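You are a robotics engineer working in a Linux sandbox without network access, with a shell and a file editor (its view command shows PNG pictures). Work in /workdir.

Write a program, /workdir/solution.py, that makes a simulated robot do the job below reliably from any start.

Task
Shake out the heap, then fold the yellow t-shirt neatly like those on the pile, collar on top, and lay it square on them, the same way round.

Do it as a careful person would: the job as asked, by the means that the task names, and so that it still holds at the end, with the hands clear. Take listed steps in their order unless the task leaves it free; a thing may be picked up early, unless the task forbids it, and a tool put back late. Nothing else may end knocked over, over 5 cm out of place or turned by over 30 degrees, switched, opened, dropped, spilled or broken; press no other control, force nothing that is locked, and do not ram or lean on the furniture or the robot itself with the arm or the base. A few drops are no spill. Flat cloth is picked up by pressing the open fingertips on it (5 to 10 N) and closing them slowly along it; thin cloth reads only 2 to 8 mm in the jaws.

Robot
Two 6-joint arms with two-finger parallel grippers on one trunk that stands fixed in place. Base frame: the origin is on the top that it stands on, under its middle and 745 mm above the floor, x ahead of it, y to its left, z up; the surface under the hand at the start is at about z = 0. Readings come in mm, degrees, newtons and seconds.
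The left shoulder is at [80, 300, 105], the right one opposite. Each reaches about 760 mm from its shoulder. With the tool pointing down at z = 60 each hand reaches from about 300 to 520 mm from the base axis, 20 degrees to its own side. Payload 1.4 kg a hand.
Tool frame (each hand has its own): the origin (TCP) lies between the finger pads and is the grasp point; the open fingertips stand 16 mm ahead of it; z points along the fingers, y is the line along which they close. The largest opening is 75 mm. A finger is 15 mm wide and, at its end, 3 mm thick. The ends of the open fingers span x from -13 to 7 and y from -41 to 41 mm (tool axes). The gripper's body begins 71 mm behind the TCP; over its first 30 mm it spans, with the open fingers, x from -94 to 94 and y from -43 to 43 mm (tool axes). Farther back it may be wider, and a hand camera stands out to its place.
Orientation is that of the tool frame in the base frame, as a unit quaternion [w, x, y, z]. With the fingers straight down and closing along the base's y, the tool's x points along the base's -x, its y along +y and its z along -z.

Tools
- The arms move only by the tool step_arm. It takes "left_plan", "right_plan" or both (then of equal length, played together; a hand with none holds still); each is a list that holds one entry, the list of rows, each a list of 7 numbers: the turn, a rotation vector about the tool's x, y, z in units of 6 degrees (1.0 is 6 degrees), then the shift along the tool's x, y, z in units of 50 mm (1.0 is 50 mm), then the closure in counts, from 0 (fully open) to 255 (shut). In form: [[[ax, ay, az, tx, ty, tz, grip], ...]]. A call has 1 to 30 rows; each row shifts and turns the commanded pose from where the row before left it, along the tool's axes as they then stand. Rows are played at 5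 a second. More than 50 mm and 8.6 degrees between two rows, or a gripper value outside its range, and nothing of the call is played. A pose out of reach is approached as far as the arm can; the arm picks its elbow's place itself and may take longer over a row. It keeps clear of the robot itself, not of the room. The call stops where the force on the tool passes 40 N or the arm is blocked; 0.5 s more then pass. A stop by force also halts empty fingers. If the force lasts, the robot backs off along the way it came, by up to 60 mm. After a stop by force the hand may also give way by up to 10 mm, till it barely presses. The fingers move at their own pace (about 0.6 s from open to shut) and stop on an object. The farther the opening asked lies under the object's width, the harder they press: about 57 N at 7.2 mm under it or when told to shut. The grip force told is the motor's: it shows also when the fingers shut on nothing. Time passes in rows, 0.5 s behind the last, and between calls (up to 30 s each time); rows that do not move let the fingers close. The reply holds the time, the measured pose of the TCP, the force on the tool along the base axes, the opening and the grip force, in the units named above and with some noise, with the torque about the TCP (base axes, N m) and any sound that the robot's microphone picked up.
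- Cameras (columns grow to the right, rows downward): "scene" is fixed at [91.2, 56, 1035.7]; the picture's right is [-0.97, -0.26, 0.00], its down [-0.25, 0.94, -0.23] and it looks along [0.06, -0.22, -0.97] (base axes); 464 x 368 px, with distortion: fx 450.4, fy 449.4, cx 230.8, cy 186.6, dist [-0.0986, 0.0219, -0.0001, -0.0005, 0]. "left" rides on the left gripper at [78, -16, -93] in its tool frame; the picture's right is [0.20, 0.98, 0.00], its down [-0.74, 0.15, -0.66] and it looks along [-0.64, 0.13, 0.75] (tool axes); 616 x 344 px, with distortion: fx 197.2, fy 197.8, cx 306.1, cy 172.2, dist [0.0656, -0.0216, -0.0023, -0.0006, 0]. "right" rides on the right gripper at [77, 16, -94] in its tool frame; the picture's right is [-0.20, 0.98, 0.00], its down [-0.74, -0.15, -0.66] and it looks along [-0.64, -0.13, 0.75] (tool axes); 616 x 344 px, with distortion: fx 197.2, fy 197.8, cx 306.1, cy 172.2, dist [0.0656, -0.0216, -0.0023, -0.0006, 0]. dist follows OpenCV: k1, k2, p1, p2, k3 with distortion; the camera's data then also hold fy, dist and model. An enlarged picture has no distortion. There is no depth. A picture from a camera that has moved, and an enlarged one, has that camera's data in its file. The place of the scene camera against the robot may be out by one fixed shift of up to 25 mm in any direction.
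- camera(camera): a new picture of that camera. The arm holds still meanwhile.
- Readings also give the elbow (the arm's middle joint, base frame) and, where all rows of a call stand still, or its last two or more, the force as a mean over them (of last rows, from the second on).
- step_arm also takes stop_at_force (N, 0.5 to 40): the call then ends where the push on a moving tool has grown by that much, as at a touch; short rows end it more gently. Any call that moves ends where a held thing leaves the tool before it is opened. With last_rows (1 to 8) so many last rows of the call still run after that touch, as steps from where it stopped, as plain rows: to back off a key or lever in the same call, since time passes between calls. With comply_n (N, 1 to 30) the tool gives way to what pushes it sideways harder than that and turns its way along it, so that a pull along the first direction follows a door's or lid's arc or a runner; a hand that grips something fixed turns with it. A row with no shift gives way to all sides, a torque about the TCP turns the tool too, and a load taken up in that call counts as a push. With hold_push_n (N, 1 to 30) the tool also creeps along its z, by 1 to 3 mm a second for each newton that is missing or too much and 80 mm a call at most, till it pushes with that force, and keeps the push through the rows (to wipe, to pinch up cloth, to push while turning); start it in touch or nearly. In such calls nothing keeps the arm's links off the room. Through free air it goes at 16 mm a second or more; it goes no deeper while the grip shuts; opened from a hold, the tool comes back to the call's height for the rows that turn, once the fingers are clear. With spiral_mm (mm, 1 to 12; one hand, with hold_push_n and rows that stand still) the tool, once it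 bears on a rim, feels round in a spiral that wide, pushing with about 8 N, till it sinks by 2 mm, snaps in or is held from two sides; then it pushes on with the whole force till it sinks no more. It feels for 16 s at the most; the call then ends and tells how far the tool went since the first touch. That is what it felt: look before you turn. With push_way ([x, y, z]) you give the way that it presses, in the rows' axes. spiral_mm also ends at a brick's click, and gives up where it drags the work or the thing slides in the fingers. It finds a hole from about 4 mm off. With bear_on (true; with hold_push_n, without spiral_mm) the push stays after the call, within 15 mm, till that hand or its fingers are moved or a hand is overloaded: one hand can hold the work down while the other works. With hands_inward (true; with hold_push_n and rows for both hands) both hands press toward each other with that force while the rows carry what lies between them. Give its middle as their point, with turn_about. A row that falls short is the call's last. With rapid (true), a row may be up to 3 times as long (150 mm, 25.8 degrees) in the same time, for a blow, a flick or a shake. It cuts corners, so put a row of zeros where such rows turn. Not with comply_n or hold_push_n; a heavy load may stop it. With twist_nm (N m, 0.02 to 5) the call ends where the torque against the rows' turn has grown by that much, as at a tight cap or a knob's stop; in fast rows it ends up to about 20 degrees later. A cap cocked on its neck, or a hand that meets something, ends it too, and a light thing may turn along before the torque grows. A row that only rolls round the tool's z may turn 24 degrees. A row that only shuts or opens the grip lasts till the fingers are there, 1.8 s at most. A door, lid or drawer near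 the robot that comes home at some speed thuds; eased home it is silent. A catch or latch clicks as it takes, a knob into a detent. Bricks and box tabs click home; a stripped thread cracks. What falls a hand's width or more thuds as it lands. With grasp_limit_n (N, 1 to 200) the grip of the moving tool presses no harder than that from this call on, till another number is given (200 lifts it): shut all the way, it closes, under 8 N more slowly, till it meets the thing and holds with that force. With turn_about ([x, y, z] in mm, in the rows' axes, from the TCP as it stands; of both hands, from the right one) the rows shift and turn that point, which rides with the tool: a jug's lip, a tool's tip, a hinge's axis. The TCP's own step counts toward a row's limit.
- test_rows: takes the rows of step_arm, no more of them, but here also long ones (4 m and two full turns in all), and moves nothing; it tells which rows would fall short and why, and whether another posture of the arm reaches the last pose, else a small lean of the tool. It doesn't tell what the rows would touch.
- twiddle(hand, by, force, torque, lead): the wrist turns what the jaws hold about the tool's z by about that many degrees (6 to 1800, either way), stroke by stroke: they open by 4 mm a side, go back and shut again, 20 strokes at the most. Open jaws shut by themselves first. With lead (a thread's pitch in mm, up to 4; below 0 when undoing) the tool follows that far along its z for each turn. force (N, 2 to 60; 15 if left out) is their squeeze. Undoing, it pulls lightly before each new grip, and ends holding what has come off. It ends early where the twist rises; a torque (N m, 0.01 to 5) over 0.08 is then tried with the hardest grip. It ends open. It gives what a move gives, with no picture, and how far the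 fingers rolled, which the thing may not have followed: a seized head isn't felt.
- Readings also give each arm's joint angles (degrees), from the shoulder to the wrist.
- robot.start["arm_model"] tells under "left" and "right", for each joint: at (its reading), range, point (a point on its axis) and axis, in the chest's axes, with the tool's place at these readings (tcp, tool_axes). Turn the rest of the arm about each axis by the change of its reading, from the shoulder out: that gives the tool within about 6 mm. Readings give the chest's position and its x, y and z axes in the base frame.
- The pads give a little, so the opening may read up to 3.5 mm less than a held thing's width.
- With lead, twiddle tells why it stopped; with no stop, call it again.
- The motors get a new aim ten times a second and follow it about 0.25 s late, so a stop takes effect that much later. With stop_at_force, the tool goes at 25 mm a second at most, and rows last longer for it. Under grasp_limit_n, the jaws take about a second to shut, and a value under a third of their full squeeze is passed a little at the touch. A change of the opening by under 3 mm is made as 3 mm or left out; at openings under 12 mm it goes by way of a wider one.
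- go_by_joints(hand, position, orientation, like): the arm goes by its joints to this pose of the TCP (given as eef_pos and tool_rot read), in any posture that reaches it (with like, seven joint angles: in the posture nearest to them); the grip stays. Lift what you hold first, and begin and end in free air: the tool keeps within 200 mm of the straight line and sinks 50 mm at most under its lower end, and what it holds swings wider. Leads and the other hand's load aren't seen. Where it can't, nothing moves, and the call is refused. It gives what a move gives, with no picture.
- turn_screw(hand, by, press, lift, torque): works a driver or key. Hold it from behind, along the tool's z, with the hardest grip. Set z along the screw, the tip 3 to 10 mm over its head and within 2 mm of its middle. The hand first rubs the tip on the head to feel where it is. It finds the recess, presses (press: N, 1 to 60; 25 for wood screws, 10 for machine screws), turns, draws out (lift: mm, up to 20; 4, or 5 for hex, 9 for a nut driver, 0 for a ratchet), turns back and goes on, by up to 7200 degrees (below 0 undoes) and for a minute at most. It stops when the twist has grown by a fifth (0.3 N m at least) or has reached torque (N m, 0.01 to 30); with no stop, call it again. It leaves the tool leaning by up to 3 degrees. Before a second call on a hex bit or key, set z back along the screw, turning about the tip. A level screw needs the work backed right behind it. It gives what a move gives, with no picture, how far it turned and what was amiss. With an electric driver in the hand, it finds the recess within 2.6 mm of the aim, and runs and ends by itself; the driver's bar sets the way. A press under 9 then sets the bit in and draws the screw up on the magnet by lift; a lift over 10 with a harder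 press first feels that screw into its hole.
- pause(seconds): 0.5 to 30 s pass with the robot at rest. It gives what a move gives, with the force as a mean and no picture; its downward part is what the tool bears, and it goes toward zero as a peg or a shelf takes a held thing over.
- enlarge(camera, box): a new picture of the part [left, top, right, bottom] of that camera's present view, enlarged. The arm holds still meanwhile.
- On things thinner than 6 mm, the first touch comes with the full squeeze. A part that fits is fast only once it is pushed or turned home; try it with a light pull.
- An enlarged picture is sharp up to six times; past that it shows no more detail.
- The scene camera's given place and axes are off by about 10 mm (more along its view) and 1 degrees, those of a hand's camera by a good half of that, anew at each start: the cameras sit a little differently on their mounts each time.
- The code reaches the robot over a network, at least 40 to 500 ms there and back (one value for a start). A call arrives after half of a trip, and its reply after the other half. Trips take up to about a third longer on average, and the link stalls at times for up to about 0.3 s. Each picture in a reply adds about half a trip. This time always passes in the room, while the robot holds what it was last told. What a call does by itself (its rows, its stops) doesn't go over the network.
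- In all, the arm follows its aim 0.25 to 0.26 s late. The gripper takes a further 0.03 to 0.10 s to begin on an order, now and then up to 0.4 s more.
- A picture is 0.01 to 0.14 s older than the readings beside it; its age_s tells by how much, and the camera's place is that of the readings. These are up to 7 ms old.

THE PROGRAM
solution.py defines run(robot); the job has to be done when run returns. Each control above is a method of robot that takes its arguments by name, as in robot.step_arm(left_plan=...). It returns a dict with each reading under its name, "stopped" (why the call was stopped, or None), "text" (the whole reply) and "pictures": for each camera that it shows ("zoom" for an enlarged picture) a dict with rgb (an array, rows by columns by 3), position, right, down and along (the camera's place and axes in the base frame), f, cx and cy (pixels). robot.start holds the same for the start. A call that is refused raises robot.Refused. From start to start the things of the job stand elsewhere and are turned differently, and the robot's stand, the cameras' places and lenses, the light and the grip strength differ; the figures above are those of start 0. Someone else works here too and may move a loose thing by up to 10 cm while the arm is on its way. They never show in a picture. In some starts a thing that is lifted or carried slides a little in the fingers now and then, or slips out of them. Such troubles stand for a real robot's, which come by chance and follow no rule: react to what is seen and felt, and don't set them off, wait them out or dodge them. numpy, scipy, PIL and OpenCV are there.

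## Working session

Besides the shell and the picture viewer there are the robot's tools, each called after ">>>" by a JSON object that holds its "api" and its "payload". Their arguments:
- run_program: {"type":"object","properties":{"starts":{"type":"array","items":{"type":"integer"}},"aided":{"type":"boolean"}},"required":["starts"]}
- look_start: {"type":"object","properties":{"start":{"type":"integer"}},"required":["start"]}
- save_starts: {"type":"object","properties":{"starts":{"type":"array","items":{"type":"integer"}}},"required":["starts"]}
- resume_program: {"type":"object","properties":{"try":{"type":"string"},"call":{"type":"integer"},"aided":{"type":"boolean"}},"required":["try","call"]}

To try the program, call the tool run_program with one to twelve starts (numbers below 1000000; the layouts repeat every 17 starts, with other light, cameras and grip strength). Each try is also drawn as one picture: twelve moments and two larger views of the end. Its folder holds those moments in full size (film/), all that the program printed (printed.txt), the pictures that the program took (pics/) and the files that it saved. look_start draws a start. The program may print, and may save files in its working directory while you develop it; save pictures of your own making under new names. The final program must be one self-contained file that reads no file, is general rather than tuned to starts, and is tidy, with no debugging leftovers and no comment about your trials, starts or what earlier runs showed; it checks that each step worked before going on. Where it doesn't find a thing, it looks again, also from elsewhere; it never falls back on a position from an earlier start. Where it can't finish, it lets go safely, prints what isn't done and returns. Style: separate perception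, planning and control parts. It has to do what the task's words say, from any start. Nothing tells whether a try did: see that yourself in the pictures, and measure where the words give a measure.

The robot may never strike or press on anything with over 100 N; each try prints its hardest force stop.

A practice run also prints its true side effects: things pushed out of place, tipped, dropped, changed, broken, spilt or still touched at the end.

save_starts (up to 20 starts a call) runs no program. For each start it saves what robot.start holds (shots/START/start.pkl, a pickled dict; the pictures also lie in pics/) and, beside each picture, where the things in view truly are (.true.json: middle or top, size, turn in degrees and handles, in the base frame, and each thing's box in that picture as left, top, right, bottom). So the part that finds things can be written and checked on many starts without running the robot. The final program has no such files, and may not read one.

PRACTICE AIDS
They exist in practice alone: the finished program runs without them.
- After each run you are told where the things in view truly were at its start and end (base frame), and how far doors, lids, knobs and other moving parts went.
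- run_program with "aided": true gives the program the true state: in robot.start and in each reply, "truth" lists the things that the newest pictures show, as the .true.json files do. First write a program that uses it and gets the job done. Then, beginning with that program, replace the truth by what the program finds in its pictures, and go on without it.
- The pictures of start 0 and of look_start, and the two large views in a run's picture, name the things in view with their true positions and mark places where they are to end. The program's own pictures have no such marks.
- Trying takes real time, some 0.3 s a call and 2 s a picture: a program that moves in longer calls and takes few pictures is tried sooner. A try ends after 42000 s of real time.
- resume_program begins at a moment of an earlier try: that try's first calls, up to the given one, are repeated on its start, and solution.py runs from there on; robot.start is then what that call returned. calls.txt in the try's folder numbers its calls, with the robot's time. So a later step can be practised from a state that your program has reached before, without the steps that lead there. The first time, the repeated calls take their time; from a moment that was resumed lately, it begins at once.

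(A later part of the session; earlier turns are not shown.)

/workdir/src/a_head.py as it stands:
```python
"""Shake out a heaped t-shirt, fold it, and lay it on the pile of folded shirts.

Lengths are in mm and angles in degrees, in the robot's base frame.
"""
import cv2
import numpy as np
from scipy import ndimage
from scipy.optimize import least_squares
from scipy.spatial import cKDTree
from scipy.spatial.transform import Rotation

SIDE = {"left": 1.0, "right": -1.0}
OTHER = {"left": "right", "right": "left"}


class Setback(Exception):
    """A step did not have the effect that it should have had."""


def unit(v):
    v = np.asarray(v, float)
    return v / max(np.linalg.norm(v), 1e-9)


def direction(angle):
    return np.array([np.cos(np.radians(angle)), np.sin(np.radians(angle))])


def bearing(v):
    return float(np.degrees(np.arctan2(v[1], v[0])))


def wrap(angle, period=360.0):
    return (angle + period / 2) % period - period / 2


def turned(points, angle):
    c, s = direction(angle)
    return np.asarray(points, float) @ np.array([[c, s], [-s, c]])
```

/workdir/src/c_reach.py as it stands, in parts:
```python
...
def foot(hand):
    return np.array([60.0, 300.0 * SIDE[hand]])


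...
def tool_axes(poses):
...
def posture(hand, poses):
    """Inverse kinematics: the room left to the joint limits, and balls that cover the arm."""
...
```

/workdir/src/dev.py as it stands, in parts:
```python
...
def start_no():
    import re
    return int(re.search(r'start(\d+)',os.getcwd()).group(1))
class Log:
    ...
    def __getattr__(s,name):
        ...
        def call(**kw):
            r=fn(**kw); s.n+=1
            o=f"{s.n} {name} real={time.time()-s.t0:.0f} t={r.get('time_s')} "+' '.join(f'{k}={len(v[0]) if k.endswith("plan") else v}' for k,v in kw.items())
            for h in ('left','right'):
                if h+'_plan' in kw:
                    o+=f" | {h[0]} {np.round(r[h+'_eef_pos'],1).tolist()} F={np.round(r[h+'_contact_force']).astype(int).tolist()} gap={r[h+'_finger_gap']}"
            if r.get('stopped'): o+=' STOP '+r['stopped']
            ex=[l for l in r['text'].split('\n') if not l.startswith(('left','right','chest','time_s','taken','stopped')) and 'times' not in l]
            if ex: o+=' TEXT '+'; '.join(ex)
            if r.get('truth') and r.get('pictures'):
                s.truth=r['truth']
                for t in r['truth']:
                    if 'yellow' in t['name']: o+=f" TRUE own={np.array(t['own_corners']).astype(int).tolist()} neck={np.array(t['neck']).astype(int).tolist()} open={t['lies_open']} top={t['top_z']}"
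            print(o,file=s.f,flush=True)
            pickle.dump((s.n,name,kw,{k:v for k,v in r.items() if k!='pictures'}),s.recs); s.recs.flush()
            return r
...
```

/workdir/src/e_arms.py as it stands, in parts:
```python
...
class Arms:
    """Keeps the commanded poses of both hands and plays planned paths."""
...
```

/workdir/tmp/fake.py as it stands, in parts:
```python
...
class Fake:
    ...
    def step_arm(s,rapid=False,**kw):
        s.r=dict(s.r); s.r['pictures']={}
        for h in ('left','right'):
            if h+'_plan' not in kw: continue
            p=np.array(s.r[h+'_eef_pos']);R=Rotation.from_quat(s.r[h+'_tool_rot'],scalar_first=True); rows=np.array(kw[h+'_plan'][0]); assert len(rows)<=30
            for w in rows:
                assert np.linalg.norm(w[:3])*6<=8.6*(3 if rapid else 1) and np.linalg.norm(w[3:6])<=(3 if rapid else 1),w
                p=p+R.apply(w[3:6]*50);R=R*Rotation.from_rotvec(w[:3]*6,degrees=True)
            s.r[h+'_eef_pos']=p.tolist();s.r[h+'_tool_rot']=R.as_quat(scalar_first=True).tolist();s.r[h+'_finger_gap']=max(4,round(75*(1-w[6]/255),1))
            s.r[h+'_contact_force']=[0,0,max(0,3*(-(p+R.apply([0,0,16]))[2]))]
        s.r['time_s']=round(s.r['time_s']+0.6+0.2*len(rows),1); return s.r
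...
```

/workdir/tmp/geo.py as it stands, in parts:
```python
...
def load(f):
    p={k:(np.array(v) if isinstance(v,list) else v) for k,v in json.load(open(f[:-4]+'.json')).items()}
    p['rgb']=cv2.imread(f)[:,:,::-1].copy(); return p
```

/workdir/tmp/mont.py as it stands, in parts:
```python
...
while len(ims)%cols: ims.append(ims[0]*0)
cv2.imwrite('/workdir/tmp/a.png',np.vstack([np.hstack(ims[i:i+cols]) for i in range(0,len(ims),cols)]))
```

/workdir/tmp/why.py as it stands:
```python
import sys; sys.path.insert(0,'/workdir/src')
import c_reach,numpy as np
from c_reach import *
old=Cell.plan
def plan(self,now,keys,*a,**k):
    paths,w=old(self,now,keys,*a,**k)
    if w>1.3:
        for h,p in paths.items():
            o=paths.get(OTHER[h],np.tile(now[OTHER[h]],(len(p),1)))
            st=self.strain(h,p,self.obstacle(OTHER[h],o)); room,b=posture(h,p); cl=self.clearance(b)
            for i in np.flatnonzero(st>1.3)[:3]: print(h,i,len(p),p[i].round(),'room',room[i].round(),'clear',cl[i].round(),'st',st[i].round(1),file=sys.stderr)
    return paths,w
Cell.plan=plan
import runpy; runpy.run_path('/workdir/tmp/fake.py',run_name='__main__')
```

>>> {"api": "run_program", "payload": {"starts": [10,4,3,1,15,5,6,7,9,16,8,14], "aided": true}}

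```text
start 10: the program ran to its end; ended at 26 s after 19 calls; force stops 0; side effects: none; picture: runs/006_start10/film.png
truly, at the start (base frame, mm): yellow t-shirt middle [233.0, 32.0, 28.0], its own corners (two of the hem, then the upper outer ends) [[170.0, 49.0, 2.0], [199.0, -38.0, 2.0], [230.0, -65.0, 1.0], [188.0, 114.0, 1.0]], the middle of its top edge [333.0, 12.0, 2.0], 20% lying open; folded pink t-shirt middle [96.0, 604.0, 39.0], turned -92.0 degrees; folded green t-shirt middle [106.0, 605.0, 18.0], turned -94.0 degrees; shirt board middle [101.0, 608.0, 4.0], turned -93.0 degrees
truly, at the end (base frame, mm): yellow t-shirt middle [238.0, 14.0, 15.0], its own corners (two of the hem, then the upper outer ends) [[320.0, 23.0, 2.0], [277.0, -88.0, 1.0], [225.0, -168.0, 10.0], [213.0, 163.0, 10.0]], the middle of its top edge [371.0, 22.0, 2.0], 40% lying open

start 4: the program ran to its end; ended at 25 s after 22 calls; force stops 0; side effects: none; picture: runs/006_start4/film.png
truly, at the start (base frame, mm): yellow t-shirt middle [233.0, 14.0, 28.0], its own corners (two of the hem, then the upper outer ends) [[169.0, 4.0, 2.0], [231.0, -64.0, 2.0], [270.0, -76.0, 1.0], [159.0, 70.0, 1.0]], the middle of its top edge [333.0, 36.0, 2.0], 21% lying open; folded pink t-shirt middle [76.0, 579.0, 39.0], turned -92.0 degrees; folded green t-shirt middle [86.0, 580.0, 18.0], turned -95.0 degrees; shirt board middle [81.0, 583.0, 4.0], turned -93.0 degrees
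truly, at the end (base frame, mm): yellow t-shirt middle [235.0, 8.0, 13.0], its own corners (two of the hem, then the upper outer ends) [[342.0, -20.0, 2.0], [260.0, -138.0, 2.0], [209.0, -180.0, 5.0], [241.0, 230.0, 1.0]], the middle of its top edge [345.0, 13.0, 5.0], 42% lying open

start 3: the program ran to its end; ended at 25 s after 17 calls; force stops 0; side effects: none; picture: runs/006_start3/film.png
truly, at the start (base frame, mm): yellow t-shirt middle [270.0, 39.0, 28.0], its own corners (two of the hem, then the upper outer ends) [[205.0, 37.0, 2.0], [259.0, -38.0, 2.0], [296.0, -54.0, 1.0], [203.0, 104.0, 1.0]], the middle of its top edge [372.0, 50.0, 2.0], 20% lying open; folded pink t-shirt middle [94.0, 536.0, 39.0], turned -92.0 degrees; folded green t-shirt middle [104.0, 537.0, 18.0], turned -95.0 degrees; shirt board middle [100.0, 540.0, 4.0], turned -93.0 degrees
truly, at the end (base frame, mm): yellow t-shirt middle [226.0, 74.0, 22.0], its own corners (two of the hem, then the upper outer ends) [[240.0, 163.0, 2.0], [179.0, 61.0, 2.0], [163.0, -103.0, 13.0], [205.0, 161.0, 6.0]], the middle of its top edge [347.0, 36.0, 2.0], 31% lying open

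start 1: the program ran to its end; ended at 29 s after 24 calls; force stops 0; side effects: none; picture: runs/006_start1/film.png
truly, at the start (base frame, mm): yellow t-shirt middle [217.0, -106.0, 28.0], its own corners (two of the hem, then the upper outer ends) [[277.0, -133.0, 2.0], [261.0, -42.0, 2.0], [234.0, -11.0, 1.0], [250.0, -194.0, 1.0]], the middle of its top edge [121.0, -72.0, 2.0], 21% lying open; folded pink t-shirt middle [385.0, -597.0, 39.0], turned 109.0 degrees; folded green t-shirt middle [376.0, -607.0, 18.0], turned 106.0 degrees; shirt board middle [382.0, -603.0, 4.0], turned 108.0 degrees
truly, at the end (base frame, mm): yellow t-shirt middle [222.0, -107.0, 25.0], its own corners (two of the hem, then the upper outer ends) [[280.0, -132.0, 2.0], [266.0, -42.0, 2.0], [237.0, -13.0, 1.0], [256.0, -191.0, 1.0]], the middle of its top edge [121.0, -72.0, 2.0], 20% lying open; folded pink t-shirt middle [385.0, -597.0, 39.0], turned 109.0 degrees; folded green t-shirt middle [376.0, -607.0, 18.0], turned 106.0 degrees; shirt board middle [382.0, -603.0, 4.0], turned 108.0 degrees

start 15: the program ran to its end; ended at 38 s after 19 calls; force stops 1, the hardest at 40 N; side effects: none; picture: runs/006_start15/film.png
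truly, at the start (base frame, mm): yellow t-shirt middle [225.0, 96.0, 28.0], its own corners (two of the hem, then the upper outer ends) [[290.0, 99.0, 2.0], [235.0, 173.0, 2.0], [198.0, 189.0, 1.0], [293.0, 32.0, 1.0]], the middle of its top edge [123.0, 84.0, 2.0], 21% lying open; folded pink t-shirt middle [394.0, -455.0, 39.0], turned 105.0 degrees; folded green t-shirt middle [384.0, -467.0, 18.0], turned 102.0 degrees; shirt board middle [390.0, -460.0, 4.0], turned 104.0 degrees
truly, at the end (base frame, mm): yellow t-shirt middle [193.0, -49.0, 18.0], its own corners (two of the hem, then the upper outer ends) [[287.0, -63.0, 15.0], [235.0, -56.0, 33.0], [141.0, 151.0, 11.0], [183.0, -178.0, 18.0]], the middle of its top edge [320.0, 3.0, 2.0], 36% lying open; folded pink t-shirt middle [394.0, -455.0, 39.0], turned 105.0 degrees; folded green t-shirt middle [384.0, -467.0, 18.0], turned 102.0 degrees; shirt board middle [390.0, -460.0, 4.0], turned 104.0 degrees

start 5: the program ran to its end; ended at 20 s after 17 calls; force stops 0; side effects: shirt is still touched; picture: runs/006_start5/film.png
truly, at the start (base frame, mm): yellow t-shirt middle [187.0, 80.0, 28.0], its own corners (two of the hem, then the upper outer ends) [[245.0, 50.0, 2.0], [234.0, 142.0, 2.0], [209.0, 174.0, 1.0], [214.0, -9.0, 1.0]], the middle of its top edge [93.0, 120.0, 2.0], 21% lying open; folded pink t-shirt middle [309.0, -489.0, 39.0], turned 89.0 degrees; folded green t-shirt middle [299.0, -491.0, 18.0], turned 86.0 degrees; shirt board middle [303.0, -493.0, 4.0], turned 88.0 degrees
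truly, at the end (base frame, mm): yellow t-shirt middle [99.0, 82.0, 24.0], its own corners (two of the hem, then the upper outer ends) [[174.0, 64.0, 2.0], [150.0, 146.0, 11.0], [114.0, 186.0, 1.0], [137.0, 6.0, 1.0]], the middle of its top edge [16.0, 145.0, 3.0], 20% lying open; folded pink t-shirt middle [309.0, -489.0, 39.0], turned 89.0 degrees; folded green t-shirt middle [299.0, -491.0, 18.0], turned 86.0 degrees; shirt board middle [303.0, -493.0, 4.0], turned 88.0 degrees

start 6: the program ran to its end; ended at 29 s after 19 calls; force stops 0; side effects: none; picture: runs/006_start6/film.png
truly, at the start (base frame, mm): yellow t-shirt middle [320.0, 35.0, 28.0], its own corners (two of the hem, then the upper outer ends) [[264.0, 70.0, 2.0], [267.0, -22.0, 2.0], [288.0, -57.0, 1.0], [301.0, 126.0, 1.0]], the middle of its top edge [410.0, -14.0, 2.0], 20% lying open; folded pink t-shirt middle [183.0, 564.0, 39.0], turned -59.0 degrees; folded green t-shirt middle [188.0, 569.0, 18.0], turned -61.0 degrees; shirt board middle [185.0, 571.0, 4.0], turned -60.0 degrees
truly, at the end (base frame, mm): yellow t-shirt middle [365.0, 194.0, 21.0], its own corners (two of the hem, then the upper outer ends) [[330.0, 123.0, 21.0], [379.0, 95.0, 33.0], [458.0, 76.0, 1.0], [328.0, 288.0, 12.0]], the middle of its top edge [371.0, 73.0, 29.0], 22% lying open; shirt board middle [185.0, 571.0, 4.0], turned -60.0 degrees

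start 7: the program ran to its end; ended at 42 s after 28 calls; force stops 0; side effects: none; picture: runs/006_start7/film.png
truly, at the start (base frame, mm): yellow t-shirt middle [325.0, 90.0, 28.0], its own corners (two of the hem, then the upper outer ends) [[260.0, 91.0, 2.0], [309.0, 14.0, 2.0], [346.0, -5.0, 1.0], [262.0, 158.0, 1.0]], the middle of its top edge [427.0, 94.0, 2.0], 21% lying open; folded pink t-shirt middle [172.0, 663.0, 39.0], turned -69.0 degrees; folded green t-shirt middle [181.0, 672.0, 18.0], turned -72.0 degrees; shirt board middle [175.0, 670.0, 4.0], turned -70.0 degrees
truly, at the end (base frame, mm): yellow t-shirt middle [309.0, 89.0, 16.0], its own corners (two of the hem, then the upper outer ends) [[305.0, -81.0, 2.0], [319.0, -73.0, 2.0], [316.0, 93.0, 47.0], [407.0, 27.0, 9.0]], the middle of its top edge [344.0, 281.0, 2.0], 37% lying open; folded pink t-shirt middle [172.0, 663.0, 39.0], turned -69.0 degrees

start 9: the program ran to its end; ended at 28 s after 19 calls; force stops 0; side effects: none; picture: runs/006_start9/film.png
truly, at the start (base frame, mm): yellow t-shirt middle [258.0, 33.0, 28.0], its own corners (two of the hem, then the upper outer ends) [[205.0, 72.0, 2.0], [202.0, -20.0, 2.0], [222.0, -56.0, 1.0], [245.0, 126.0, 1.0]], the middle of its top edge [345.0, -20.0, 2.0], 21% lying open
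truly, at the end (base frame, mm): yellow t-shirt middle [318.0, 228.0, 20.0], its own corners (two of the hem, then the upper outer ends) [[265.0, 24.0, 2.0], [220.0, 210.0, 7.0], [313.0, 195.0, 45.0], [363.0, 151.0, 1.0]], the middle of its top edge [408.0, 309.0, 2.0], 27% lying open

start 16: the program ran to its end; ended at 30 s after 19 calls; force stops 0; side effects: none; picture: runs/006_start16/film.png
truly, at the start (base frame, mm): yellow t-shirt middle [342.0, 52.0, 28.0], its own corners (two of the hem, then the upper outer ends) [[277.0, 62.0, 2.0], [316.0, -21.0, 2.0], [350.0, -44.0, 1.0], [288.0, 128.0, 1.0]], the middle of its top edge [443.0, 44.0, 2.0], 20% lying open; folded green t-shirt middle [159.0, 575.0, 18.0], turned -98.0 degrees; shirt board middle [154.0, 582.0, 4.0], turned -97.0 degrees
truly, at the end (base frame, mm): yellow t-shirt middle [332.0, 89.0, 16.0], its own corners (two of the hem, then the upper outer ends) [[276.0, -54.0, 3.0], [344.0, 21.0, 32.0], [325.0, 301.0, 11.0], [405.0, -25.0, 1.0]], the middle of its top edge [306.0, 78.0, 23.0], 32% lying open

start 8: the program ran to its end; ended at 41 s after 28 calls; force stops 0; side effects: none; picture: runs/006_start8/film.png
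truly, at the start (base frame, mm): yellow t-shirt middle [252.0, 7.0, 28.0], its own corners (two of the hem, then the upper outer ends) [[316.0, -9.0, 2.0], [284.0, 78.0, 2.0], [253.0, 104.0, 1.0], [299.0, -74.0, 1.0]], the middle of its top edge [151.0, 25.0, 2.0], 21% lying open; folded pink t-shirt middle [380.0, -575.0, 39.0], turned 116.0 degrees; folded green t-shirt middle [373.0, -581.0, 18.0], turned 113.0 degrees; shirt board middle [377.0, -582.0, 4.0], turned 114.0 degrees
truly, at the end (base frame, mm): yellow t-shirt middle [307.0, -189.0, 21.0], its own corners (two of the hem, then the upper outer ends) [[373.0, -268.0, 2.0], [314.0, -308.0, 16.0], [341.0, -299.0, 12.0], [372.0, -73.0, 1.0]], the middle of its top edge [368.0, -81.0, 12.0], 26% lying open; folded pink t-shirt middle [380.0, -575.0, 39.0], turned 116.0 degrees; folded green t-shirt middle [373.0, -581.0, 18.0], turned 113.0 degrees; shirt board middle [377.0, -582.0, 4.0], turned 114.0 degrees

start 14: the program ran to its end; ended at 37 s after 21 calls; force stops 0; side effects: none; picture: runs/006_start14/film.png
truly, at the start (base frame, mm): yellow t-shirt middle [235.0, 43.0, 28.0], its own corners (two of the hem, then the upper outer ends) [[171.0, 58.0, 2.0], [203.0, -28.0, 2.0], [235.0, -54.0, 1.0], [187.0, 123.0, 1.0]], the middle of its top edge [336.0, 26.0, 2.0], 20% lying open; folded pink t-shirt middle [68.0, 576.0, 39.0], turned -90.0 degrees; folded green t-shirt middle [78.0, 579.0, 18.0], turned -93.0 degrees
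truly, at the end (base frame, mm): yellow t-shirt middle [295.0, -152.0, 13.0], its own corners (two of the hem, then the upper outer ends) [[449.0, -11.0, 2.0], [327.0, -24.0, 2.0], [277.0, -263.0, 1.0], [385.0, -230.0, 5.0]], the middle of its top edge [143.0, -214.0, 14.0], 39% lying open; folded pink t-shirt middle [68.0, 576.0, 39.0], turned -90.0 degrees; folded green t-shirt middle [78.0, 579.0, 18.0], turned -93.0 degrees; shirt board middle [73.0, 580.0, 4.0], turned -91.0 degrees
```

```bash
cd /workdir; cat > tmp/last.py <<'E'
import cv2,numpy as np,glob,sys,os
# last.py RUN pattern index cols W
runs=sorted(glob.glob(f'/workdir/runs/{sys.argv[1]}_*'),key=lambda r:int(r.split('start')[-1].split('_')[0]))
pat=sys.argv[2]; idx=[int(i) for i in sys.argv[3].split(',')]; cols=int(sys.argv[4]); W=int(sys.argv[5]); ims=[]; H=None
for r in runs:
    fs=[f for f in sorted(glob.glob(f'{r}/{pat}')) if '/000_' not in f]
    for i in idx:
        try: f=fs[i]
        except IndexError: continue
        im=cv2.imread(f); H=H or int(W*im.shape[0]/im.shape[1]); im=cv2.resize(im,(W,H),interpolation=cv2.INTER_AREA)
        if f.endswith(('left.png','right.png')): im=im[::-1,::-1].copy()
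        cv2.putText(im,r.split('start')[-1]+' '+os.path.basename(f)[:-4],(3,14),0,0.5,(0,0,255),2); ims.append(im)
while len(ims)%cols: ims.append(ims[0]*0)
cv2.imwrite('/workdir/tmp/a.png',np.vstack([np.hstack(ims[i:i+cols]) for i in range(0,len(ims),cols)]))
E
python3 tmp/last.py 006 'pics/*zoom.png' -1 4 370; cut -c1-260 runs/006_start10/log.txt
```

```text
# AB
# {'left': array([172. ,  96. ,  14. , -55. ,  17.2, -24.6]), 'right': array([257., -62.,  14.,  95.,  -0.,   0.])}
1 step_arm real=7 t=2.1 left_plan=7 right_plan=7 rapid=True | l [171.7, 97.0, 92.6] F=[1, -1, 0] gap=65.1 | r [256.9, -61.7, 93.3] F=[2, 3, 1] gap=65.1
2 camera real=9 t=None camera=left TRUE own=[[170, 49, 2], [199, -38, 2], [230, -65, 1], [188, 114, 1]] neck=[333, 12, 2] open=0.2 top=73.0
3 camera real=11 t=None camera=right TRUE own=[[170, 49, 2], [199, -38, 2], [230, -65, 1], [188, 114, 1]] neck=[333, 12, 2] open=0.2 top=73.0
4 step_arm real=52 t=3.5 left_plan=3 right_plan=3 | l [179.5, 87.0, 28.3] F=[-2, 1, 16] gap=64.8 | r [257.0, -62.2, 18.8] F=[1, 4, 16] gap=64.8
5 step_arm real=399 t=10.3 left_plan=4 right_plan=4 | l [185.1, 84.6, 29.8] F=[1, 3, 12] gap=5.5 | r [249.9, -68.0, 18.3] F=[-2, 1, 12] gap=3.7
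6 step_arm real=510 t=12.4 left_plan=7 right_plan=7 rapid=True | l [436.2, 200.5, 288.8] F=[-2, -8, -3] gap=5.5 | r [445.2, -58.0, 283.3] F=[2, 12, 3] gap=3.7
7 camera real=515 t=None camera=scene TRUE own=[[426, 99, 133], [446, -6, 211], [461, -56, 270], [451, 194, 266]] neck=[464, 82, 128] open=0.15 top=334.0
8 step_arm real=566 t=13.5 left_plan=2 right_plan=2 | l [438.4, 202.6, 288.4] F=[-3, -12, -4] gap=5.5 | r [447.4, -69.8, 278.0] F=[2, 15, 4] gap=3.7
# 335 26.5 62.60000000000002
9 camera real=571 t=None camera=scene TRUE own=[[441, 86, 127], [456, -15, 202], [464, -70, 267], [454, 196, 265]] neck=[479, 82, 121] open=0.15 top=322.0
10 camera real=578 t=None camera=left TRUE own=[[447, 85, 127], [457, -15, 202], [464, -70, 267], [454, 196, 265]] neck=[483, 82, 122] open=0.16 top=322.0
11 step_arm real=666 t=15.4 left_plan=5 right_plan=5 rapid=True | l [440.3, 201.8, 300.2] F=[-2, -8, -3] gap=5.2 | r [445.9, -66.0, 294.6] F=[-1, 6, -1] gap=3.7
12 camera real=672 t=None camera=scene TRUE own=[[475, 78, 142], [456, -16, 219], [462, -66, 284], [457, 196, 278]] neck=[510, 77, 137] open=0.18 top=341.0
13 step_arm real=789 t=18.3 left_plan=12 right_plan=12 rapid=True | l [214.8, 142.8, 67.0] F=[0, -10, -1] gap=5.2 | r [218.1, -109.8, 42.4] F=[2, 11, 1] gap=3.3
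14 step_arm real=818 t=19.7 left_plan=2 right_plan=2 | l [214.2, 166.7, 63.0] F=[0, -1, 0] gap=60.3 | r [206.4, -140.1, 53.0] F=[0, 2, 0] gap=60.7
15 step_arm real=828 t=22.3 left_plan=10 right_plan=10 rapid=True | l [482.0, 316.5, 199.1] F=[-2, 0, -2] gap=60.3 | r [478.8, -301.0, 186.5] F=[-3, 1, 0] gap=60.7
16 camera real=829 t=None camera=scene TRUE own=[[320, 23, 2], [277, -88, 1], [225, -168, 10], [213, 163, 10]] neck=[371, 22, 2] open=0.4 top=58.0
17 pause real=833 t=24.0 seconds=1
18 pause real=837 t=25.6 seconds=1
19 enlarge real=838 t=None camera=scene box=[60, 40, 404, 328] TRUE own=[[320, 23, 2], [277, -88, 1], [225, -168, 10], [213, 163, 10]] neck=[371, 22, 2] open=0.4 top=58.0
```

View /workdir/tmp/a.png

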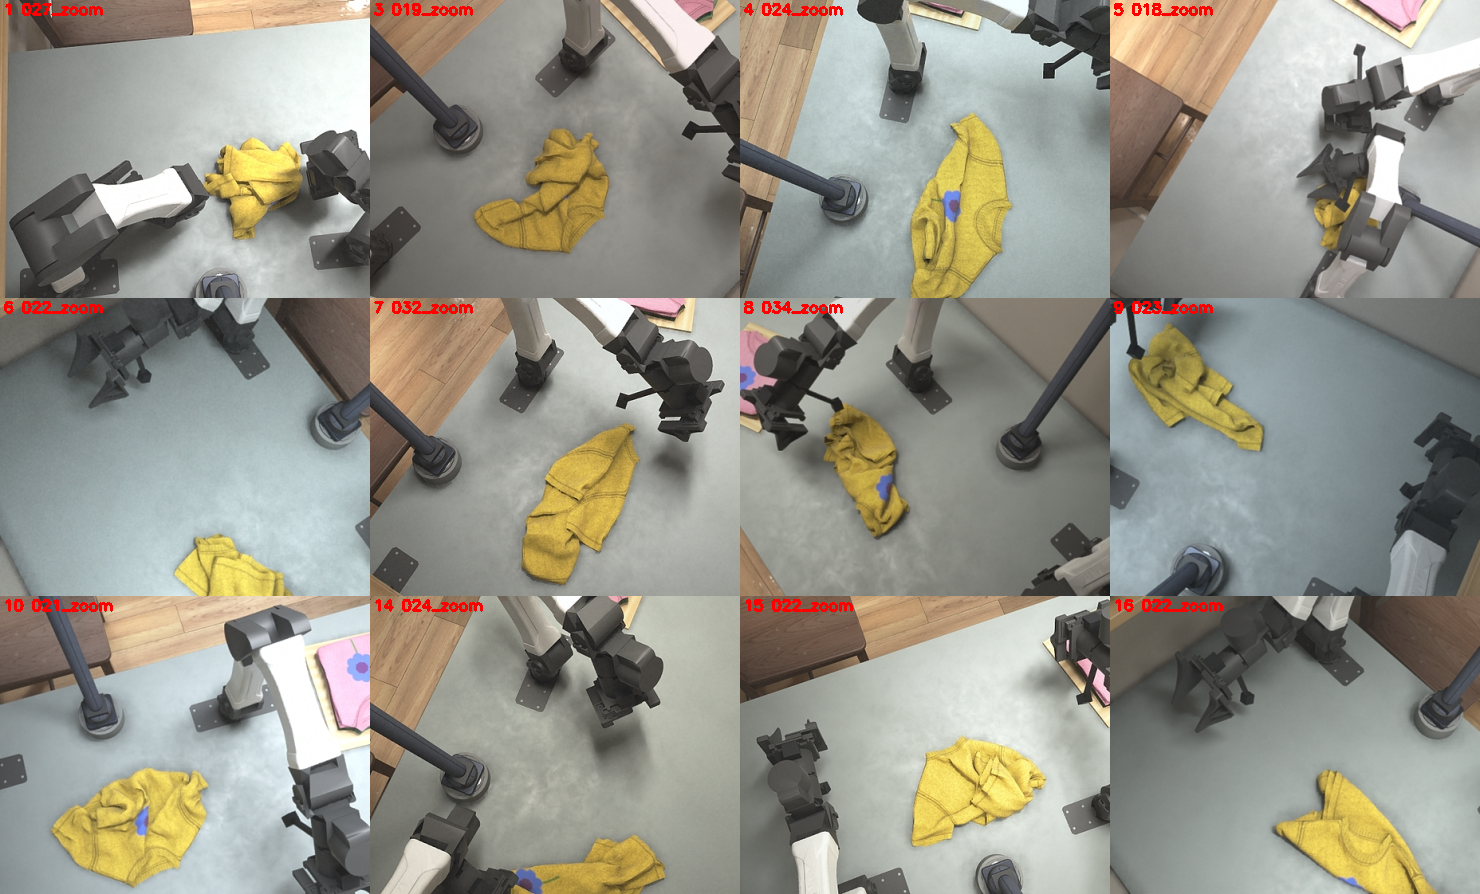

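```bash
cd /workdir
cat > tmp/dev_err.py <<'E'
import sys,pickle,glob; sys.path.insert(0,'/workdir/src')
from c_reach import *
np.set_printoptions(precision=0,suppress=True,linewidth=220)
def recs(d):
    f=open(d+'/recs.pkl','rb');o=[]
    while True:
        try:o.append(pickle.load(f))
        except EOFError:return o
if __name__=='__main__':
  for s in sys.argv[2:]:
    st=pickle.load(open(f'/workdir/shots/{int(s)%17}/start.pkl','rb'));print('start',s)
    cmd={h:(np.array(st[h+'_eef_pos']),Rotation.from_quat(st[h+'_tool_rot'],scalar_first=True)) for h in SIDE}
    for n,name,kw,r in recs(f'/workdir/runs/{sys.argv[1]}_start{s}'):
        if name!='step_arm': continue
        o=f"{n} t={r['time_s']}"
        for h in SIDE:
            if h+'_plan' not in kw: continue
            p,R=cmd[h]
            for w in np.array(kw[h+'_plan'][0]): p=p+R.apply(w[3:6]*50);R=R*Rotation.from_rotvec(w[:3]*6,degrees=True)
            cmd[h]=p,R; M=Rotation.from_quat(r[h+'_tool_rot'],scalar_first=True)
            o+=f" | {h[0]} {p} e={r[h+'_eef_pos']-p} {np.degrees((M*R.inv()).magnitude()):.0f} F={np.linalg.norm(r[h+'_contact_force']):.0f} q={np.delete(r[h+'_joint angles'],2)} g={r[h+'_finger_gap']}"
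        print(o.replace('. ',' ').replace('.]',']').replace('  ',' ').replace('  ',' '),(r['stopped'] or '')[:90])
E
python3 tmp/dev_err.py 006 1 5 4 7; grep -h -o "TEXT.*\|STOP.*" runs/006*/log.txt | cut -c1-250| sort | uniq -c
```

```text
start 1
1 t=2.5 | l [207 -10 94] e=[ 1 1 -0] 1 F=2 q=[ 67 26 79 75 93 -10] g=65.0 | r [ 268 -178 94] e=[-2 -1 0] 1 F=1 q=[ 12 -11 124 68 49 -105] g=65.0 
4 t=4.2 | l [207 -10 14] e=[1 1 5] 0 F=15 q=[ 65 20 105 46 88 -13] g=65.0 | r [ 268 -178 14] e=[-0 0 6] 0 F=20 q=[ 27 -2 130 52 70 -90] g=65.0 
5 t=5.7 | l [207 -10 14] e=[2 2 6] 1 F=3 q=[ 65 19 105 45 88 -13] g=49.4 | r [ 268 -178 14] e=[-7 -2 7] 2 F=6 q=[ 27 -2 130 54 70 -89] g=49.0 stopped in row 1 (left hand): the held thing left the tool; the commanded pose is now the 
6 t=7.8 | l [440 78 282] e=[-2 2 2] 1 F=3 q=[ 48 28 48 76 135 -33] g=0.0 | r [ 439 -217 288] e=[-3 -5 -2] 2 F=2 q=[ 22 -26 127 10 99 -109] g=0.0 
8 t=9.1 | l [440 95 282] e=[-1 2 3] 0 F=1 q=[ 49 26 58 71 148 -35] g=0.0 | r [ 439 -235 288] e=[-0 -2 2] 2 F=3 q=[ 18 -24 120 20 95 -110] g=0.0 
9 t=10.4 | l [440 113 282] e=[-0 3 7] 1 F=5 q=[ 46 25 57 74 143 -36] g=0.0 | r [ 440 -252 288] e=[-1 -3 -0] 2 F=2 q=[ 10 -29 128 10 84 -110] g=0.0 
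10 t=11.5 | l [440 130 282] e=[1 1 4] 0 F=4 q=[ 47 25 64 71 155 -36] g=0.0 | r [ 440 -270 288] e=[-1 -2 1] 2 F=2 q=[ 4 -29 129 9 76 -111] g=0.0 
11 t=12.7 | l [441 148 282] e=[0 1 6] 1 F=0 q=[ 45 28 57 81 153 -34] g=0.0 | r [ 440 -287 287] e=[-0 -1 0] 3 F=1 q=[ -1 -30 135 -1 71 -110] g=0.0 
12 t=13.9 | l [441 165 282] e=[-1 2 7] 1 F=4 q=[ 43 25 65 77 158 -36] g=0.0 | r [ 440 -305 287] e=[-1 -1 1] 2 F=2 q=[ -5 -31 140 -10 67 -110] g=0.0 
13 t=15.4 | l [441 183 282] e=[-0 2 7] 1 F=2 q=[ 41 25 66 79 161 -35] g=0.0 | r [ 441 -322 287] e=[-0 -2 2] 2 F=2 q=[ -9 -30 141 -15 64 -110] g=0.0 
16 t=18.5 | l [441 170 292] e=[1 2 2] 0 F=2 q=[ 43 27 64 80 164 -34] g=0.0 | r [ 440 -310 297] e=[-3 -0 -1] 2 F=1 q=[ -5 -30 147 -28 68 -108] g=0.0 
18 t=21.9 | l [159 231 29] e=[1 3 6] 1 F=1 q=[ 56 13 129 71 103 -11] g=0.0 | r [ 167 -252 24] e=[20 -1 20] 2 F=1 q=[ 68 -47 157 60 114 -59] g=0.0 
19 t=23.6 | l [159 231 29] e=[1 3 5] 0 F=2 q=[ 56 12 130 71 103 -11] g=60.0 | r [ 167 -252 24] e=[28 5 28] 5 F=13 q=[ 68 -47 156 58 116 -59] g=59.0 
20 t=25.1 | l [440 307 142] e=[-247 -66 -49] 105 F=1 q=[ 66 10 128 83 132 21] g=60.0 | r [ 445 -306 147] e=[-204 37 -37] 102 F=2 q=[ 41 -45 143 57 110 -63] g=59.8 
start 5
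1 t=2.4 | l [183 177 94] e=[0 0 1] 1 F=2 q=[ 83 10 124 79 129 -2] g=65.0 | r [234 5 94] e=[ 2 -2 -2] 1 F=2 q=[ 46 12 103 55 47 -63] g=65.0 
4 t=5.0 | l [183 177 14] e=[ 1 -1 42] 63 F=1 q=[ 81 -9 139 56 125 -14] g=65.0 | r [234 5 14] e=[-0 -1 38] 9 F=1 q=[ 54 13 107 48 64 -57] g=65.0 
5 t=7.3 | l [183 177 14] e=[ 1 -0 41] 62 F=2 q=[ 81 -10 139 56 124 -14] g=0.0 | r [234 5 14] e=[ 1 -1 37] 9 F=1 q=[ 54 13 107 48 64 -57] g=0.0 
6 t=9.1 | l [440 80 290] e=[-135 -88 -132] 42 F=2 q=[ 77 23 140 -78 156 -115] g=0.0 | r [ 440 -220 290] e=[ -67 58 -133] 30 F=1 q=[ 35 -16 123 37 98 -90] g=0.0 
8 t=10.5 | l [440 97 290] e=[-134 -104 -134] 30 F=3 q=[ 77 23 139 -74 158 -115] g=0.0 | r [ 440 -238 290] e=[ -65 68 -133] 31 F=1 q=[ 30 -17 123 38 91 -92] g=0.0 
11 t=13.1 | l [160 145 35] e=[ 75 -62 15] 33 F=10 q=[ 79 38 102 77 139 -10] g=0.0 | r [ 160 -165 35] e=[111 39 24] 8 F=1 q=[ 45 -14 134 40 83 -77] g=0.0 
12 t=14.7 | l [160 145 35] e=[ 85 -70 32] 36 F=28 q=[ 79 37 101 78 145 -8] g=57.3 | r [ 160 -165 35] e=[116 42 28] 7 F=4 q=[ 44 -14 134 39 84 -77] g=59.7 
13 t=15.7 | l [440 310 150] e=[-216 -232 -80] 131 F=3 q=[ 80 40 96 87 137 -7] g=59.7 | r [ 440 -310 150] e=[-165 183 -66] 120 F=2 q=[ 44 -15 128 47 84 -78] g=60.0 
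start 4
1 t=2.3 | l [151 48 94] e=[-2 2 0] 1 F=2 q=[ 71 -12 122 50 101 38] g=65.0 | r [293 -62 94] e=[-0 -0 2] 0 F=4 q=[ 54 21 87 77 94 -64] g=65.0 
4 t=3.9 | l [151 48 14] e=[1 1 4] 1 F=18 q=[ 72 -3 132 35 103 39] g=65.0 | r [293 -62 14] e=[-1 0 5] 1 F=13 q=[ 53 21 104 55 90 -66] g=65.0 
5 t=5.9 | l [151 48 14] e=[7 3 3] 2 F=13 q=[ 72 -3 132 35 105 38] g=3.4 | r [293 -62 14] e=[-5 -6 4] 2 F=9 q=[ 53 21 105 56 90 -66] g=4.1 
6 t=8.2 | l [440 220 290] e=[ -3 -11 -6] 4 F=5 q=[ 21 -25 126 -0 98 -42] g=3.2 | r [440 -80 290] e=[ 0 16 -6] 3 F=2 q=[ 50 26 54 71 134 -56] g=3.9 
8 t=9.3 | l [440 238 290] e=[-1 -3 -1] 2 F=3 q=[ 21 -19 111 21 106 -45] g=3.1 | r [440 -97 290] e=[ 1 6 -5] 2 F=4 q=[ 50 24 64 68 148 -58] g=3.9 
9 t=10.6 | l [440 255 290] e=[-0 -2 -1] 1 F=3 q=[ 18 -20 112 21 104 -46] g=3.1 | r [ 440 -115 290] e=[ 1 3 -3] 0 F=5 q=[ 48 26 59 77 148 -56] g=3.9 
10 t=11.8 | l [440 273 290] e=[-0 -5 -2] 2 F=3 q=[ 14 -21 113 21 99 -48] g=3.1 | r [ 440 -132 290] e=[ 1 4 -3] 1 F=5 q=[ 47 25 61 78 148 -57] g=3.9 
11 t=13.0 | l [440 290 290] e=[ 1 -16 -4] 5 F=5 q=[ 10 -21 113 21 93 -49] g=3.1 | r [ 440 -150 290] e=[ 2 7 -7] 3 F=8 q=[ 47 22 74 67 160 -59] g=3.9 
14 t=15.0 | l [440 278 300] e=[ -1 -10 -3] 2 F=3 q=[ 14 -22 112 20 99 -48] g=3.1 | r [ 440 -137 300] e=[ 0 2 -3] 2 F=5 q=[ 47 25 61 79 152 -57] g=3.9 
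16 t=17.3 | l [160 217 35] e=[77 7 29] 7 F=1 q=[ 29 -36 145 44 89 -27] g=2.9 | r [ 160 -198 35] e=[72 13 29] 6 F=3 q=[ 59 11 119 71 114 -32] g=3.8 
17 t=18.8 | l [160 217 35] e=[76 10 29] 7 F=3 q=[ 28 -36 145 44 90 -27] g=60.1 | r [ 160 -198 35] e=[70 11 31] 6 F=2 q=[ 59 11 119 72 114 -31] g=59.8 
18 t=21.3 | l [440 310 150] e=[58 11 55] 5 F=2 q=[ -3 -4 110 14 89 -2] g=60.1 | r [ 440 -310 150] e=[59 18 55] 5 F=2 q=[ 8 -10 136 -31 105 -8] g=59.8 
start 7
1 t=2.7 | l [400 50 280] e=[ 0 -2 1] 1 F=1 q=[ 28 11 67 61 59 -30] g=75.0 
3 t=4.9 | l [400 0 400] e=[ 1 0 -1] 1 F=3 q=[ 28 -8 102 -1 68 89] g=75.0 
5 t=5.7 | l [400 0 440] e=[-1 1 -0] 0 F=3 q=[28 -7 92 7 68 89] g=75.0 
7 t=6.5 | l [400 0 480] e=[-1 1 -0] 0 F=4 q=[28 -3 79 16 68 89] g=75.0 
9 t=8.5 | l [380 250 300] e=[-0 -2 -0] 1 F=2 q=[ 14 -23 100 44 102 8] g=75.0 
10 t=10.8 | r [ 440 -310 150] e=[110 8 -27] 33 F=1 q=[ 2 17 96 20 96 -0] g=75.0 stopped in row 3 (right hand): the arm was blocked; the commanded pose is now the measured
11 t=12.5 | l [443 80 94] e=[-3 -1 -2] 0 F=4 q=[29 40 57 76 96 42] g=65.1 
13 t=13.8 | l [443 80 14] e=[-4 -2 7] 1 F=13 q=[29 41 72 60 96 42] g=64.6 
14 t=25.1 | l [443 80 14] e=[ 0 -9 5] 2 F=8 q=[29 41 72 58 95 42] g=3.9 
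15 t=27.5 | l [380 50 520] e=[ 1 1 -3] 1 F=3 q=[30 2 48 47 83 43] g=3.9 
17 t=29.1 | r [ 281 -223 118] e=[252 -71 7] 89 F=1 q=[ 0 10 106 13 87 -5] g=75.0 stopped in row 3 (right hand): the arm was blocked; the commanded pose is now the measured
19 t=30.8 | l [380 50 520] e=[ 1 3 -6] 2 F=4 q=[30 0 50 47 83 43] g=3.9 
21 t=32.5 | l [ 340 -130 480] e=[ 1 2 -7] 2 F=1 q=[52 17 43 37 85 44] g=3.9 | r [ 256 -308 77] e=[185 -3 72] 89 F=2 q=[-13 -9 160 -64 65 12] g=75.0 
22 t=35.6 | l [340 300 40] e=[-7 2 2] 1 F=1 q=[ -7 -3 127 41 88 36] g=3.9 
23 t=37.0 | l [340 300 40] e=[-7 2 0] 1 F=1 q=[ -7 -3 127 41 88 36] g=59.8 
24 t=38.6 | l [440 310 150] e=[-7 2 -3] 2 F=2 q=[ -2 -14 126 15 88 -1] g=59.8 
      1 STOP stopped in row 1 (left hand): the held thing left the tool; the commanded pose is now the measured one
      1 STOP stopped in row 2 (left hand): the arm was blocked; the commanded pose is now the measured one TEXT the left forearm leant on something, up to 44 N; hardest press of base, trunk or arm so far: 45 N; stops so far: 2
      1 STOP stopped in row 3 (left hand): the arm was blocked (forearm on something outside); the commanded pose is now the measured one TEXT the left forearm leant on something, up to 42 N; hardest press of base, trunk or arm so far: 42 N; stops so far: 1
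      1 STOP stopped in row 3 (left hand): the held thing left the tool; the commanded pose is now the measured one
      1 STOP stopped in row 3 (right hand): the arm was blocked; the commanded pose is now the measured one TEXT the right forearm leant on something, up to 49 N; hardest press of base, trunk or arm so far: 80 N; stops so far: 2
      1 STOP stopped in row 3 (right hand): the arm was blocked; the commanded pose is now the measured one TEXT the right forearm leant on something, up to 81 N; hardest press of base, trunk or arm so far: 80 N; stops so far: 1
      1 STOP stopped in row 4 (left hand): the force on the tool passed its limit at 40 N (the readings are from after the stop); the commanded pose is now the measured one TEXT stops so far: 1, the hardest at 40 N
      5 TEXT hardest press of base, trunk or arm so far: 48 N; stops so far: 2
      4 TEXT hardest press of base, trunk or arm so far: 80 N; stops so far: 1
      5 TEXT hardest press of base, trunk or arm so far: 80 N; stops so far: 2
      9 TEXT stops so far: 1, the hardest at 40 N
      1 TEXT the left forearm leant on something, up to 13 N; hardest press of base, trunk or arm so far: 45 N; stops so far: 1
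      1 TEXT the left forearm leant on something, up to 14 N
      1 TEXT the left forearm leant on something, up to 16 N; hardest press of base, trunk or arm so far: 45 N; stops so far: 1
      1 TEXT the left forearm leant on something, up to 20 N; hardest press of base, trunk or arm so far: 45 N; stops so far: 1
      1 TEXT the left forearm leant on something, up to 25 N; hardest press of base, trunk or arm so far: 48 N; stops so far: 2
      1 TEXT the left forearm leant on something, up to 45 N; hardest press of base, trunk or arm so far: 45 N; stops so far: 1
      1 TEXT the left forearm leant on something, up to 48 N; hardest press of base, trunk or arm so far: 48 N; stops so far: 2
      1 TEXT the right forearm leant on something, up to 32 N; hardest press of base, trunk or arm so far: 80 N; stops so far: 2
      1 TEXT the right forearm leant on something, up to 42 N; hardest press of base, trunk or arm so far: 80 N; stops so far: 2
```

```bash
cd /workdir; cat > tmp/m.py <<'E'
from dev_err import *
import re
std=re.compile(r"^(left|right)(_(eef_pos|tool_rot|contact_force|mean force|ft_torque|finger_gap|grip_force|joint angles|elbow):| joints allow)|^chest|^time_s|^hardest|^stops so")
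for d in sorted(glob.glob('runs/006*')):
    for n,name,kw,r in recs(d):
        if name=='step_arm':
            ex=[l for l in r['text'].split('\n') if not std.match(l)]
            if ex:
                h='left' if 'left forearm' in r['text'] else 'right'
                print(d[-3:],n,' / '.join(ex).replace('the commanded pose is now the measured one','')[:330], r[h+'_joint angles'] if 'forearm' in r['text'] else '')
E
python3 tmp/m.py; python3 - <<'E'
import cv2,numpy as np,glob
r=[]
for s,h in((7,'left'),(8,'right')):
    fs=sorted(glob.glob(f'/workdir/runs/006_start{s}/pics/*{h}.png'))[2:5]
    r+=[np.rot90(cv2.imread(f),1 if s==7 else -1)[100:520,50:300] for f in fs]
cv2.imwrite('/workdir/tmp/a.png',np.hstack(r))
E
```

```text
rt1 5 stopped in row 1 (left hand): the held thing left the tool;  
rt1 18 right hand out of reach, approached as far as the arm can: row 13 (row 13: the arm would meet the robot's body; short by 30.0 mm and 3.0 degrees) 
rt1 20 left hand out of reach, approached as far as the arm can: row 3 (row 3: the arm would meet the robot's body; short by 22.0 mm and 15.0 degrees) 
t10 4 left hand out of reach, approached as far as the arm can: row 3 (row 3: the arm would meet the robot's body; short by 7.0 mm and 0.0 degrees) 
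t10 13 left hand out of reach, approached as far as the arm can: row 11 (row 11: the arm would meet the robot's body; short by 8.0 mm and 1.0 degrees) 
t14 8 stopped in row 3 (left hand): the held thing left the tool;  
t14 15 left hand out of reach, approached as far as the arm can: row 9 (row 9: the arm would meet the robot's body; short by 71.0 mm and 5.0 degrees) 
t14 17 right hand out of reach, approached as far as the arm can: row 3 (row 3: the arm would meet the robot's body; short by 9.0 mm and 3.0 degrees) 
t15 1 left hand out of reach, approached as far as the arm can: row 11 (row 11: the arm would meet the robot's body; short by 6.0 mm and 2.0 degrees) 
t15 4 stopped in row 4 (left hand): the force on the tool passed its limit at 40 N (the readings are from after the stop);  
rt3 11 left hand out of reach, approached as far as the arm can: row 11 (row 11: the arm would meet the robot's body; short by 13.0 mm and 1.0 degrees) 
rt4 16 left hand out of reach, approached as far as the arm can: row 8 (row 8: the arm would meet the robot's body; short by 4.0 mm and 0.0 degrees) 
rt5 4 left hand out of reach, approached as far as the arm can: row 5 (row 5: the arm would meet the robot's body; short by 4.0 mm and 8.0 degrees) 
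rt5 6 left hand out of reach, approached as far as the arm can: row 5 (row 5: joint 6 at its end (1 is at the shoulder); short by 9.0 mm and 4.0 degrees) 
rt5 8 left hand out of reach, approached as far as the arm can: row 1 (row 1: joint 6 at its end (1 is at the shoulder); short by 3.0 mm and 8.0 degrees) 
rt5 11 right hand out of reach, approached as far as the arm can: row 5 (row 5: the arm would meet the other arm; short by 18.0 mm and 2.0 degrees) 
rt5 12 the left forearm leant on something, up to 14 N [79.1, 36.7, 0.0, 101.1, 77.9, 145.1, -7.7]
rt5 13 left hand out of reach, approached as far as the arm can: row 1 (row 1: joint 4 at its end (1 is at the shoulder); short by 25.0 mm and 3.0 degrees) / right hand out of reach, approached as far as the arm can: row 1 (row 1: the arm would meet the other arm; short by 22.0 mm and 0.0 degrees) 
rt7 10 the right forearm leant on something, up to 81 N / stopped in row 3 (right hand): the arm was blocked;  [1.8, 16.7, 0.0, 96.2, 20.1, 95.9, -0.3]
rt7 17 the right forearm leant on something, up to 49 N / stopped in row 3 (right hand): the arm was blocked;  [0.1, 10.3, 0.0, 105.9, 12.7, 87.0, -4.9]
rt7 19 the right forearm leant on something, up to 42 N [0.1, 10.3, 0.0, 105.9, 12.7, 87.0, -4.9]
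rt7 21 the right forearm leant on something, up to 32 N [-13.3, -9.1, 0.0, 159.9, -63.7, 65.4, 12.2]
rt8 10 the left forearm leant on something, up to 42 N / stopped in row 3 (left hand): the arm was blocked (forearm on something outside);  [1.9, 17.2, 0.0, 94.0, 23.5, 95.8, -0.3]
rt8 11 the left forearm leant on something, up to 45 N [1.8, 17.2, 0.0, 94.2, 23.5, 95.9, -0.3]
rt8 13 the left forearm leant on something, up to 20 N [1.8, 17.2, 0.0, 94.2, 23.5, 95.8, -0.3]
rt8 14 the left forearm leant on something, up to 16 N [1.8, 17.2, 0.0, 94.2, 23.5, 95.8, -0.3]
rt8 15 the left forearm leant on something, up to 13 N [1.8, 17.2, 0.0, 94.2, 23.5, 95.8, -0.3]
rt8 17 the left forearm leant on something, up to 44 N / stopped in row 2 (left hand): the arm was blocked;  [1.4, 15.1, 0.0, 98.4, 20.4, 93.0, -2.0]
rt8 19 the left forearm leant on something, up to 48 N [1.4, 15.0, 0.0, 98.5, 20.4, 93.0, -2.0]
rt8 21 the left forearm leant on something, up to 25 N [7.7, -3.0, 0.0, 164.2, -79.9, 108.0, -13.3]
```

View /workdir/tmp/a.png

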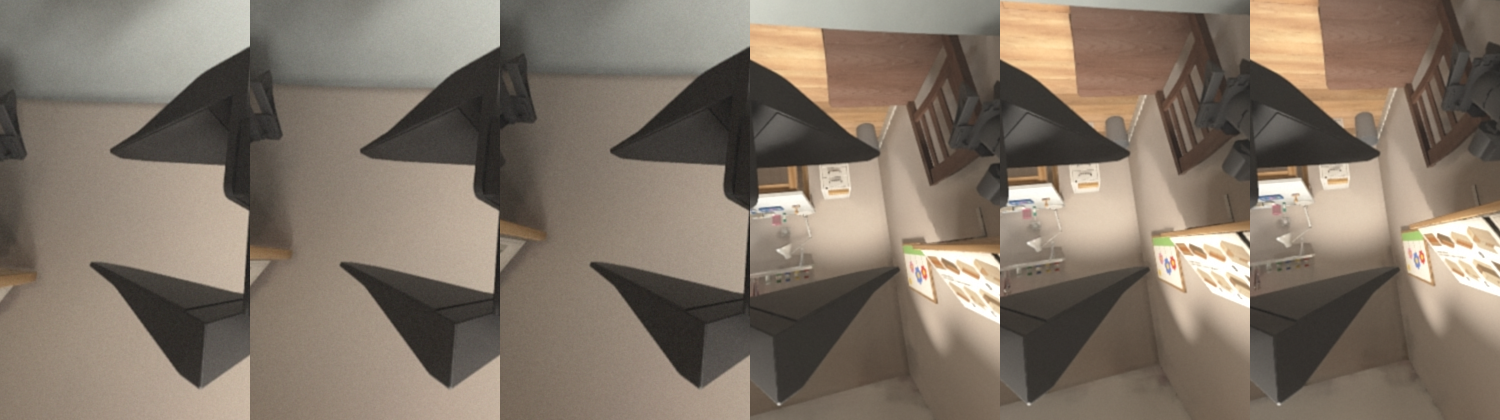

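```bash
cd /workdir
cat > solution.py <<'E'
import sys; sys.path.insert(0,'/workdir/src')
from e_arms import *
from dev import *
def run(robot):
    s=start_no(); A=Arms(robot); rng=np.random.default_rng(s); out=[]; t0=time.time()
    def rnd(h,lo,hi):
        p=rng.uniform(lo,hi)*[1,SIDE[h],1]; hd=bearing(p[:2]-foot(h))
        return np.array([*p,hd+rng.uniform(-110,110),*(direction(hd)*rng.uniform(-20,50)+rng.normal(0,15,2))])
    def rows(path):
        T=Rotation.from_matrix(tool_axes(path))
        return np.c_[(T[:-1].inv()*T[1:]).as_rotvec(degrees=True)/6,T[:-1].inv().apply(np.diff(path[:,:3],axis=0))/50,np.zeros(len(path)-1)].tolist()
    while time.time()-t0<150:
        if len(out)%3<2:
            h=('left','right')[len(out)%3]; a=rnd(h,[220,0,20],[330,300,200]); b=a+np.r_[rng.uniform(-200,-100),rng.normal(0,70),rng.uniform(15,120)-a[2],rng.normal(0,12,3)]
            P={h:np.linspace(a,b,30)}
        else:
            c=rng.uniform([150,-150,20],[480,150,100]); d=np.r_[direction(rng.uniform(10,170)),0]; P={}
            for h in SIDE:
                b=rnd(h,c*[1,SIDE[h],1],c*[1,SIDE[h],1]+1); a=b.copy(); a[:3]+=SIDE[h]*d*150; P[h]=np.linspace(a,b,30)
        if any(posture(h,np.vstack([np.linspace(A.now[h],p[0],10)[2:],p[:22]]))[0].min()<1 for h,p in P.items()): continue
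        try: r=robot.test_rows(**{h+'_plan':[rows(np.vstack([A.now[h],p]))] for h,p in P.items()})
        except robot.Refused as e: r={'text':'REFUSED '+str(e)}
        out.append((P,r['text']))
    pickle.dump(out,open('tests.pkl','wb')); print(' '*2500)
E
python3 - <<'E'
import cv2,numpy as np,glob
ims=[cv2.imread(sorted(glob.glob(f'/workdir/runs/006_start{s}/pics/*zoom.png'))[-1]) for s in (4,7,10)]
ims=[ims[0][130:374,180:380],ims[1][130:374,160:360],ims[2][130:374,60:270]]
cv2.imwrite('/workdir/tmp/a.png',cv2.resize(np.hstack(ims),None,fx=2.3,fy=2.3,interpolation=cv2.INTER_CUBIC))
E
```

```text
(no output)
```

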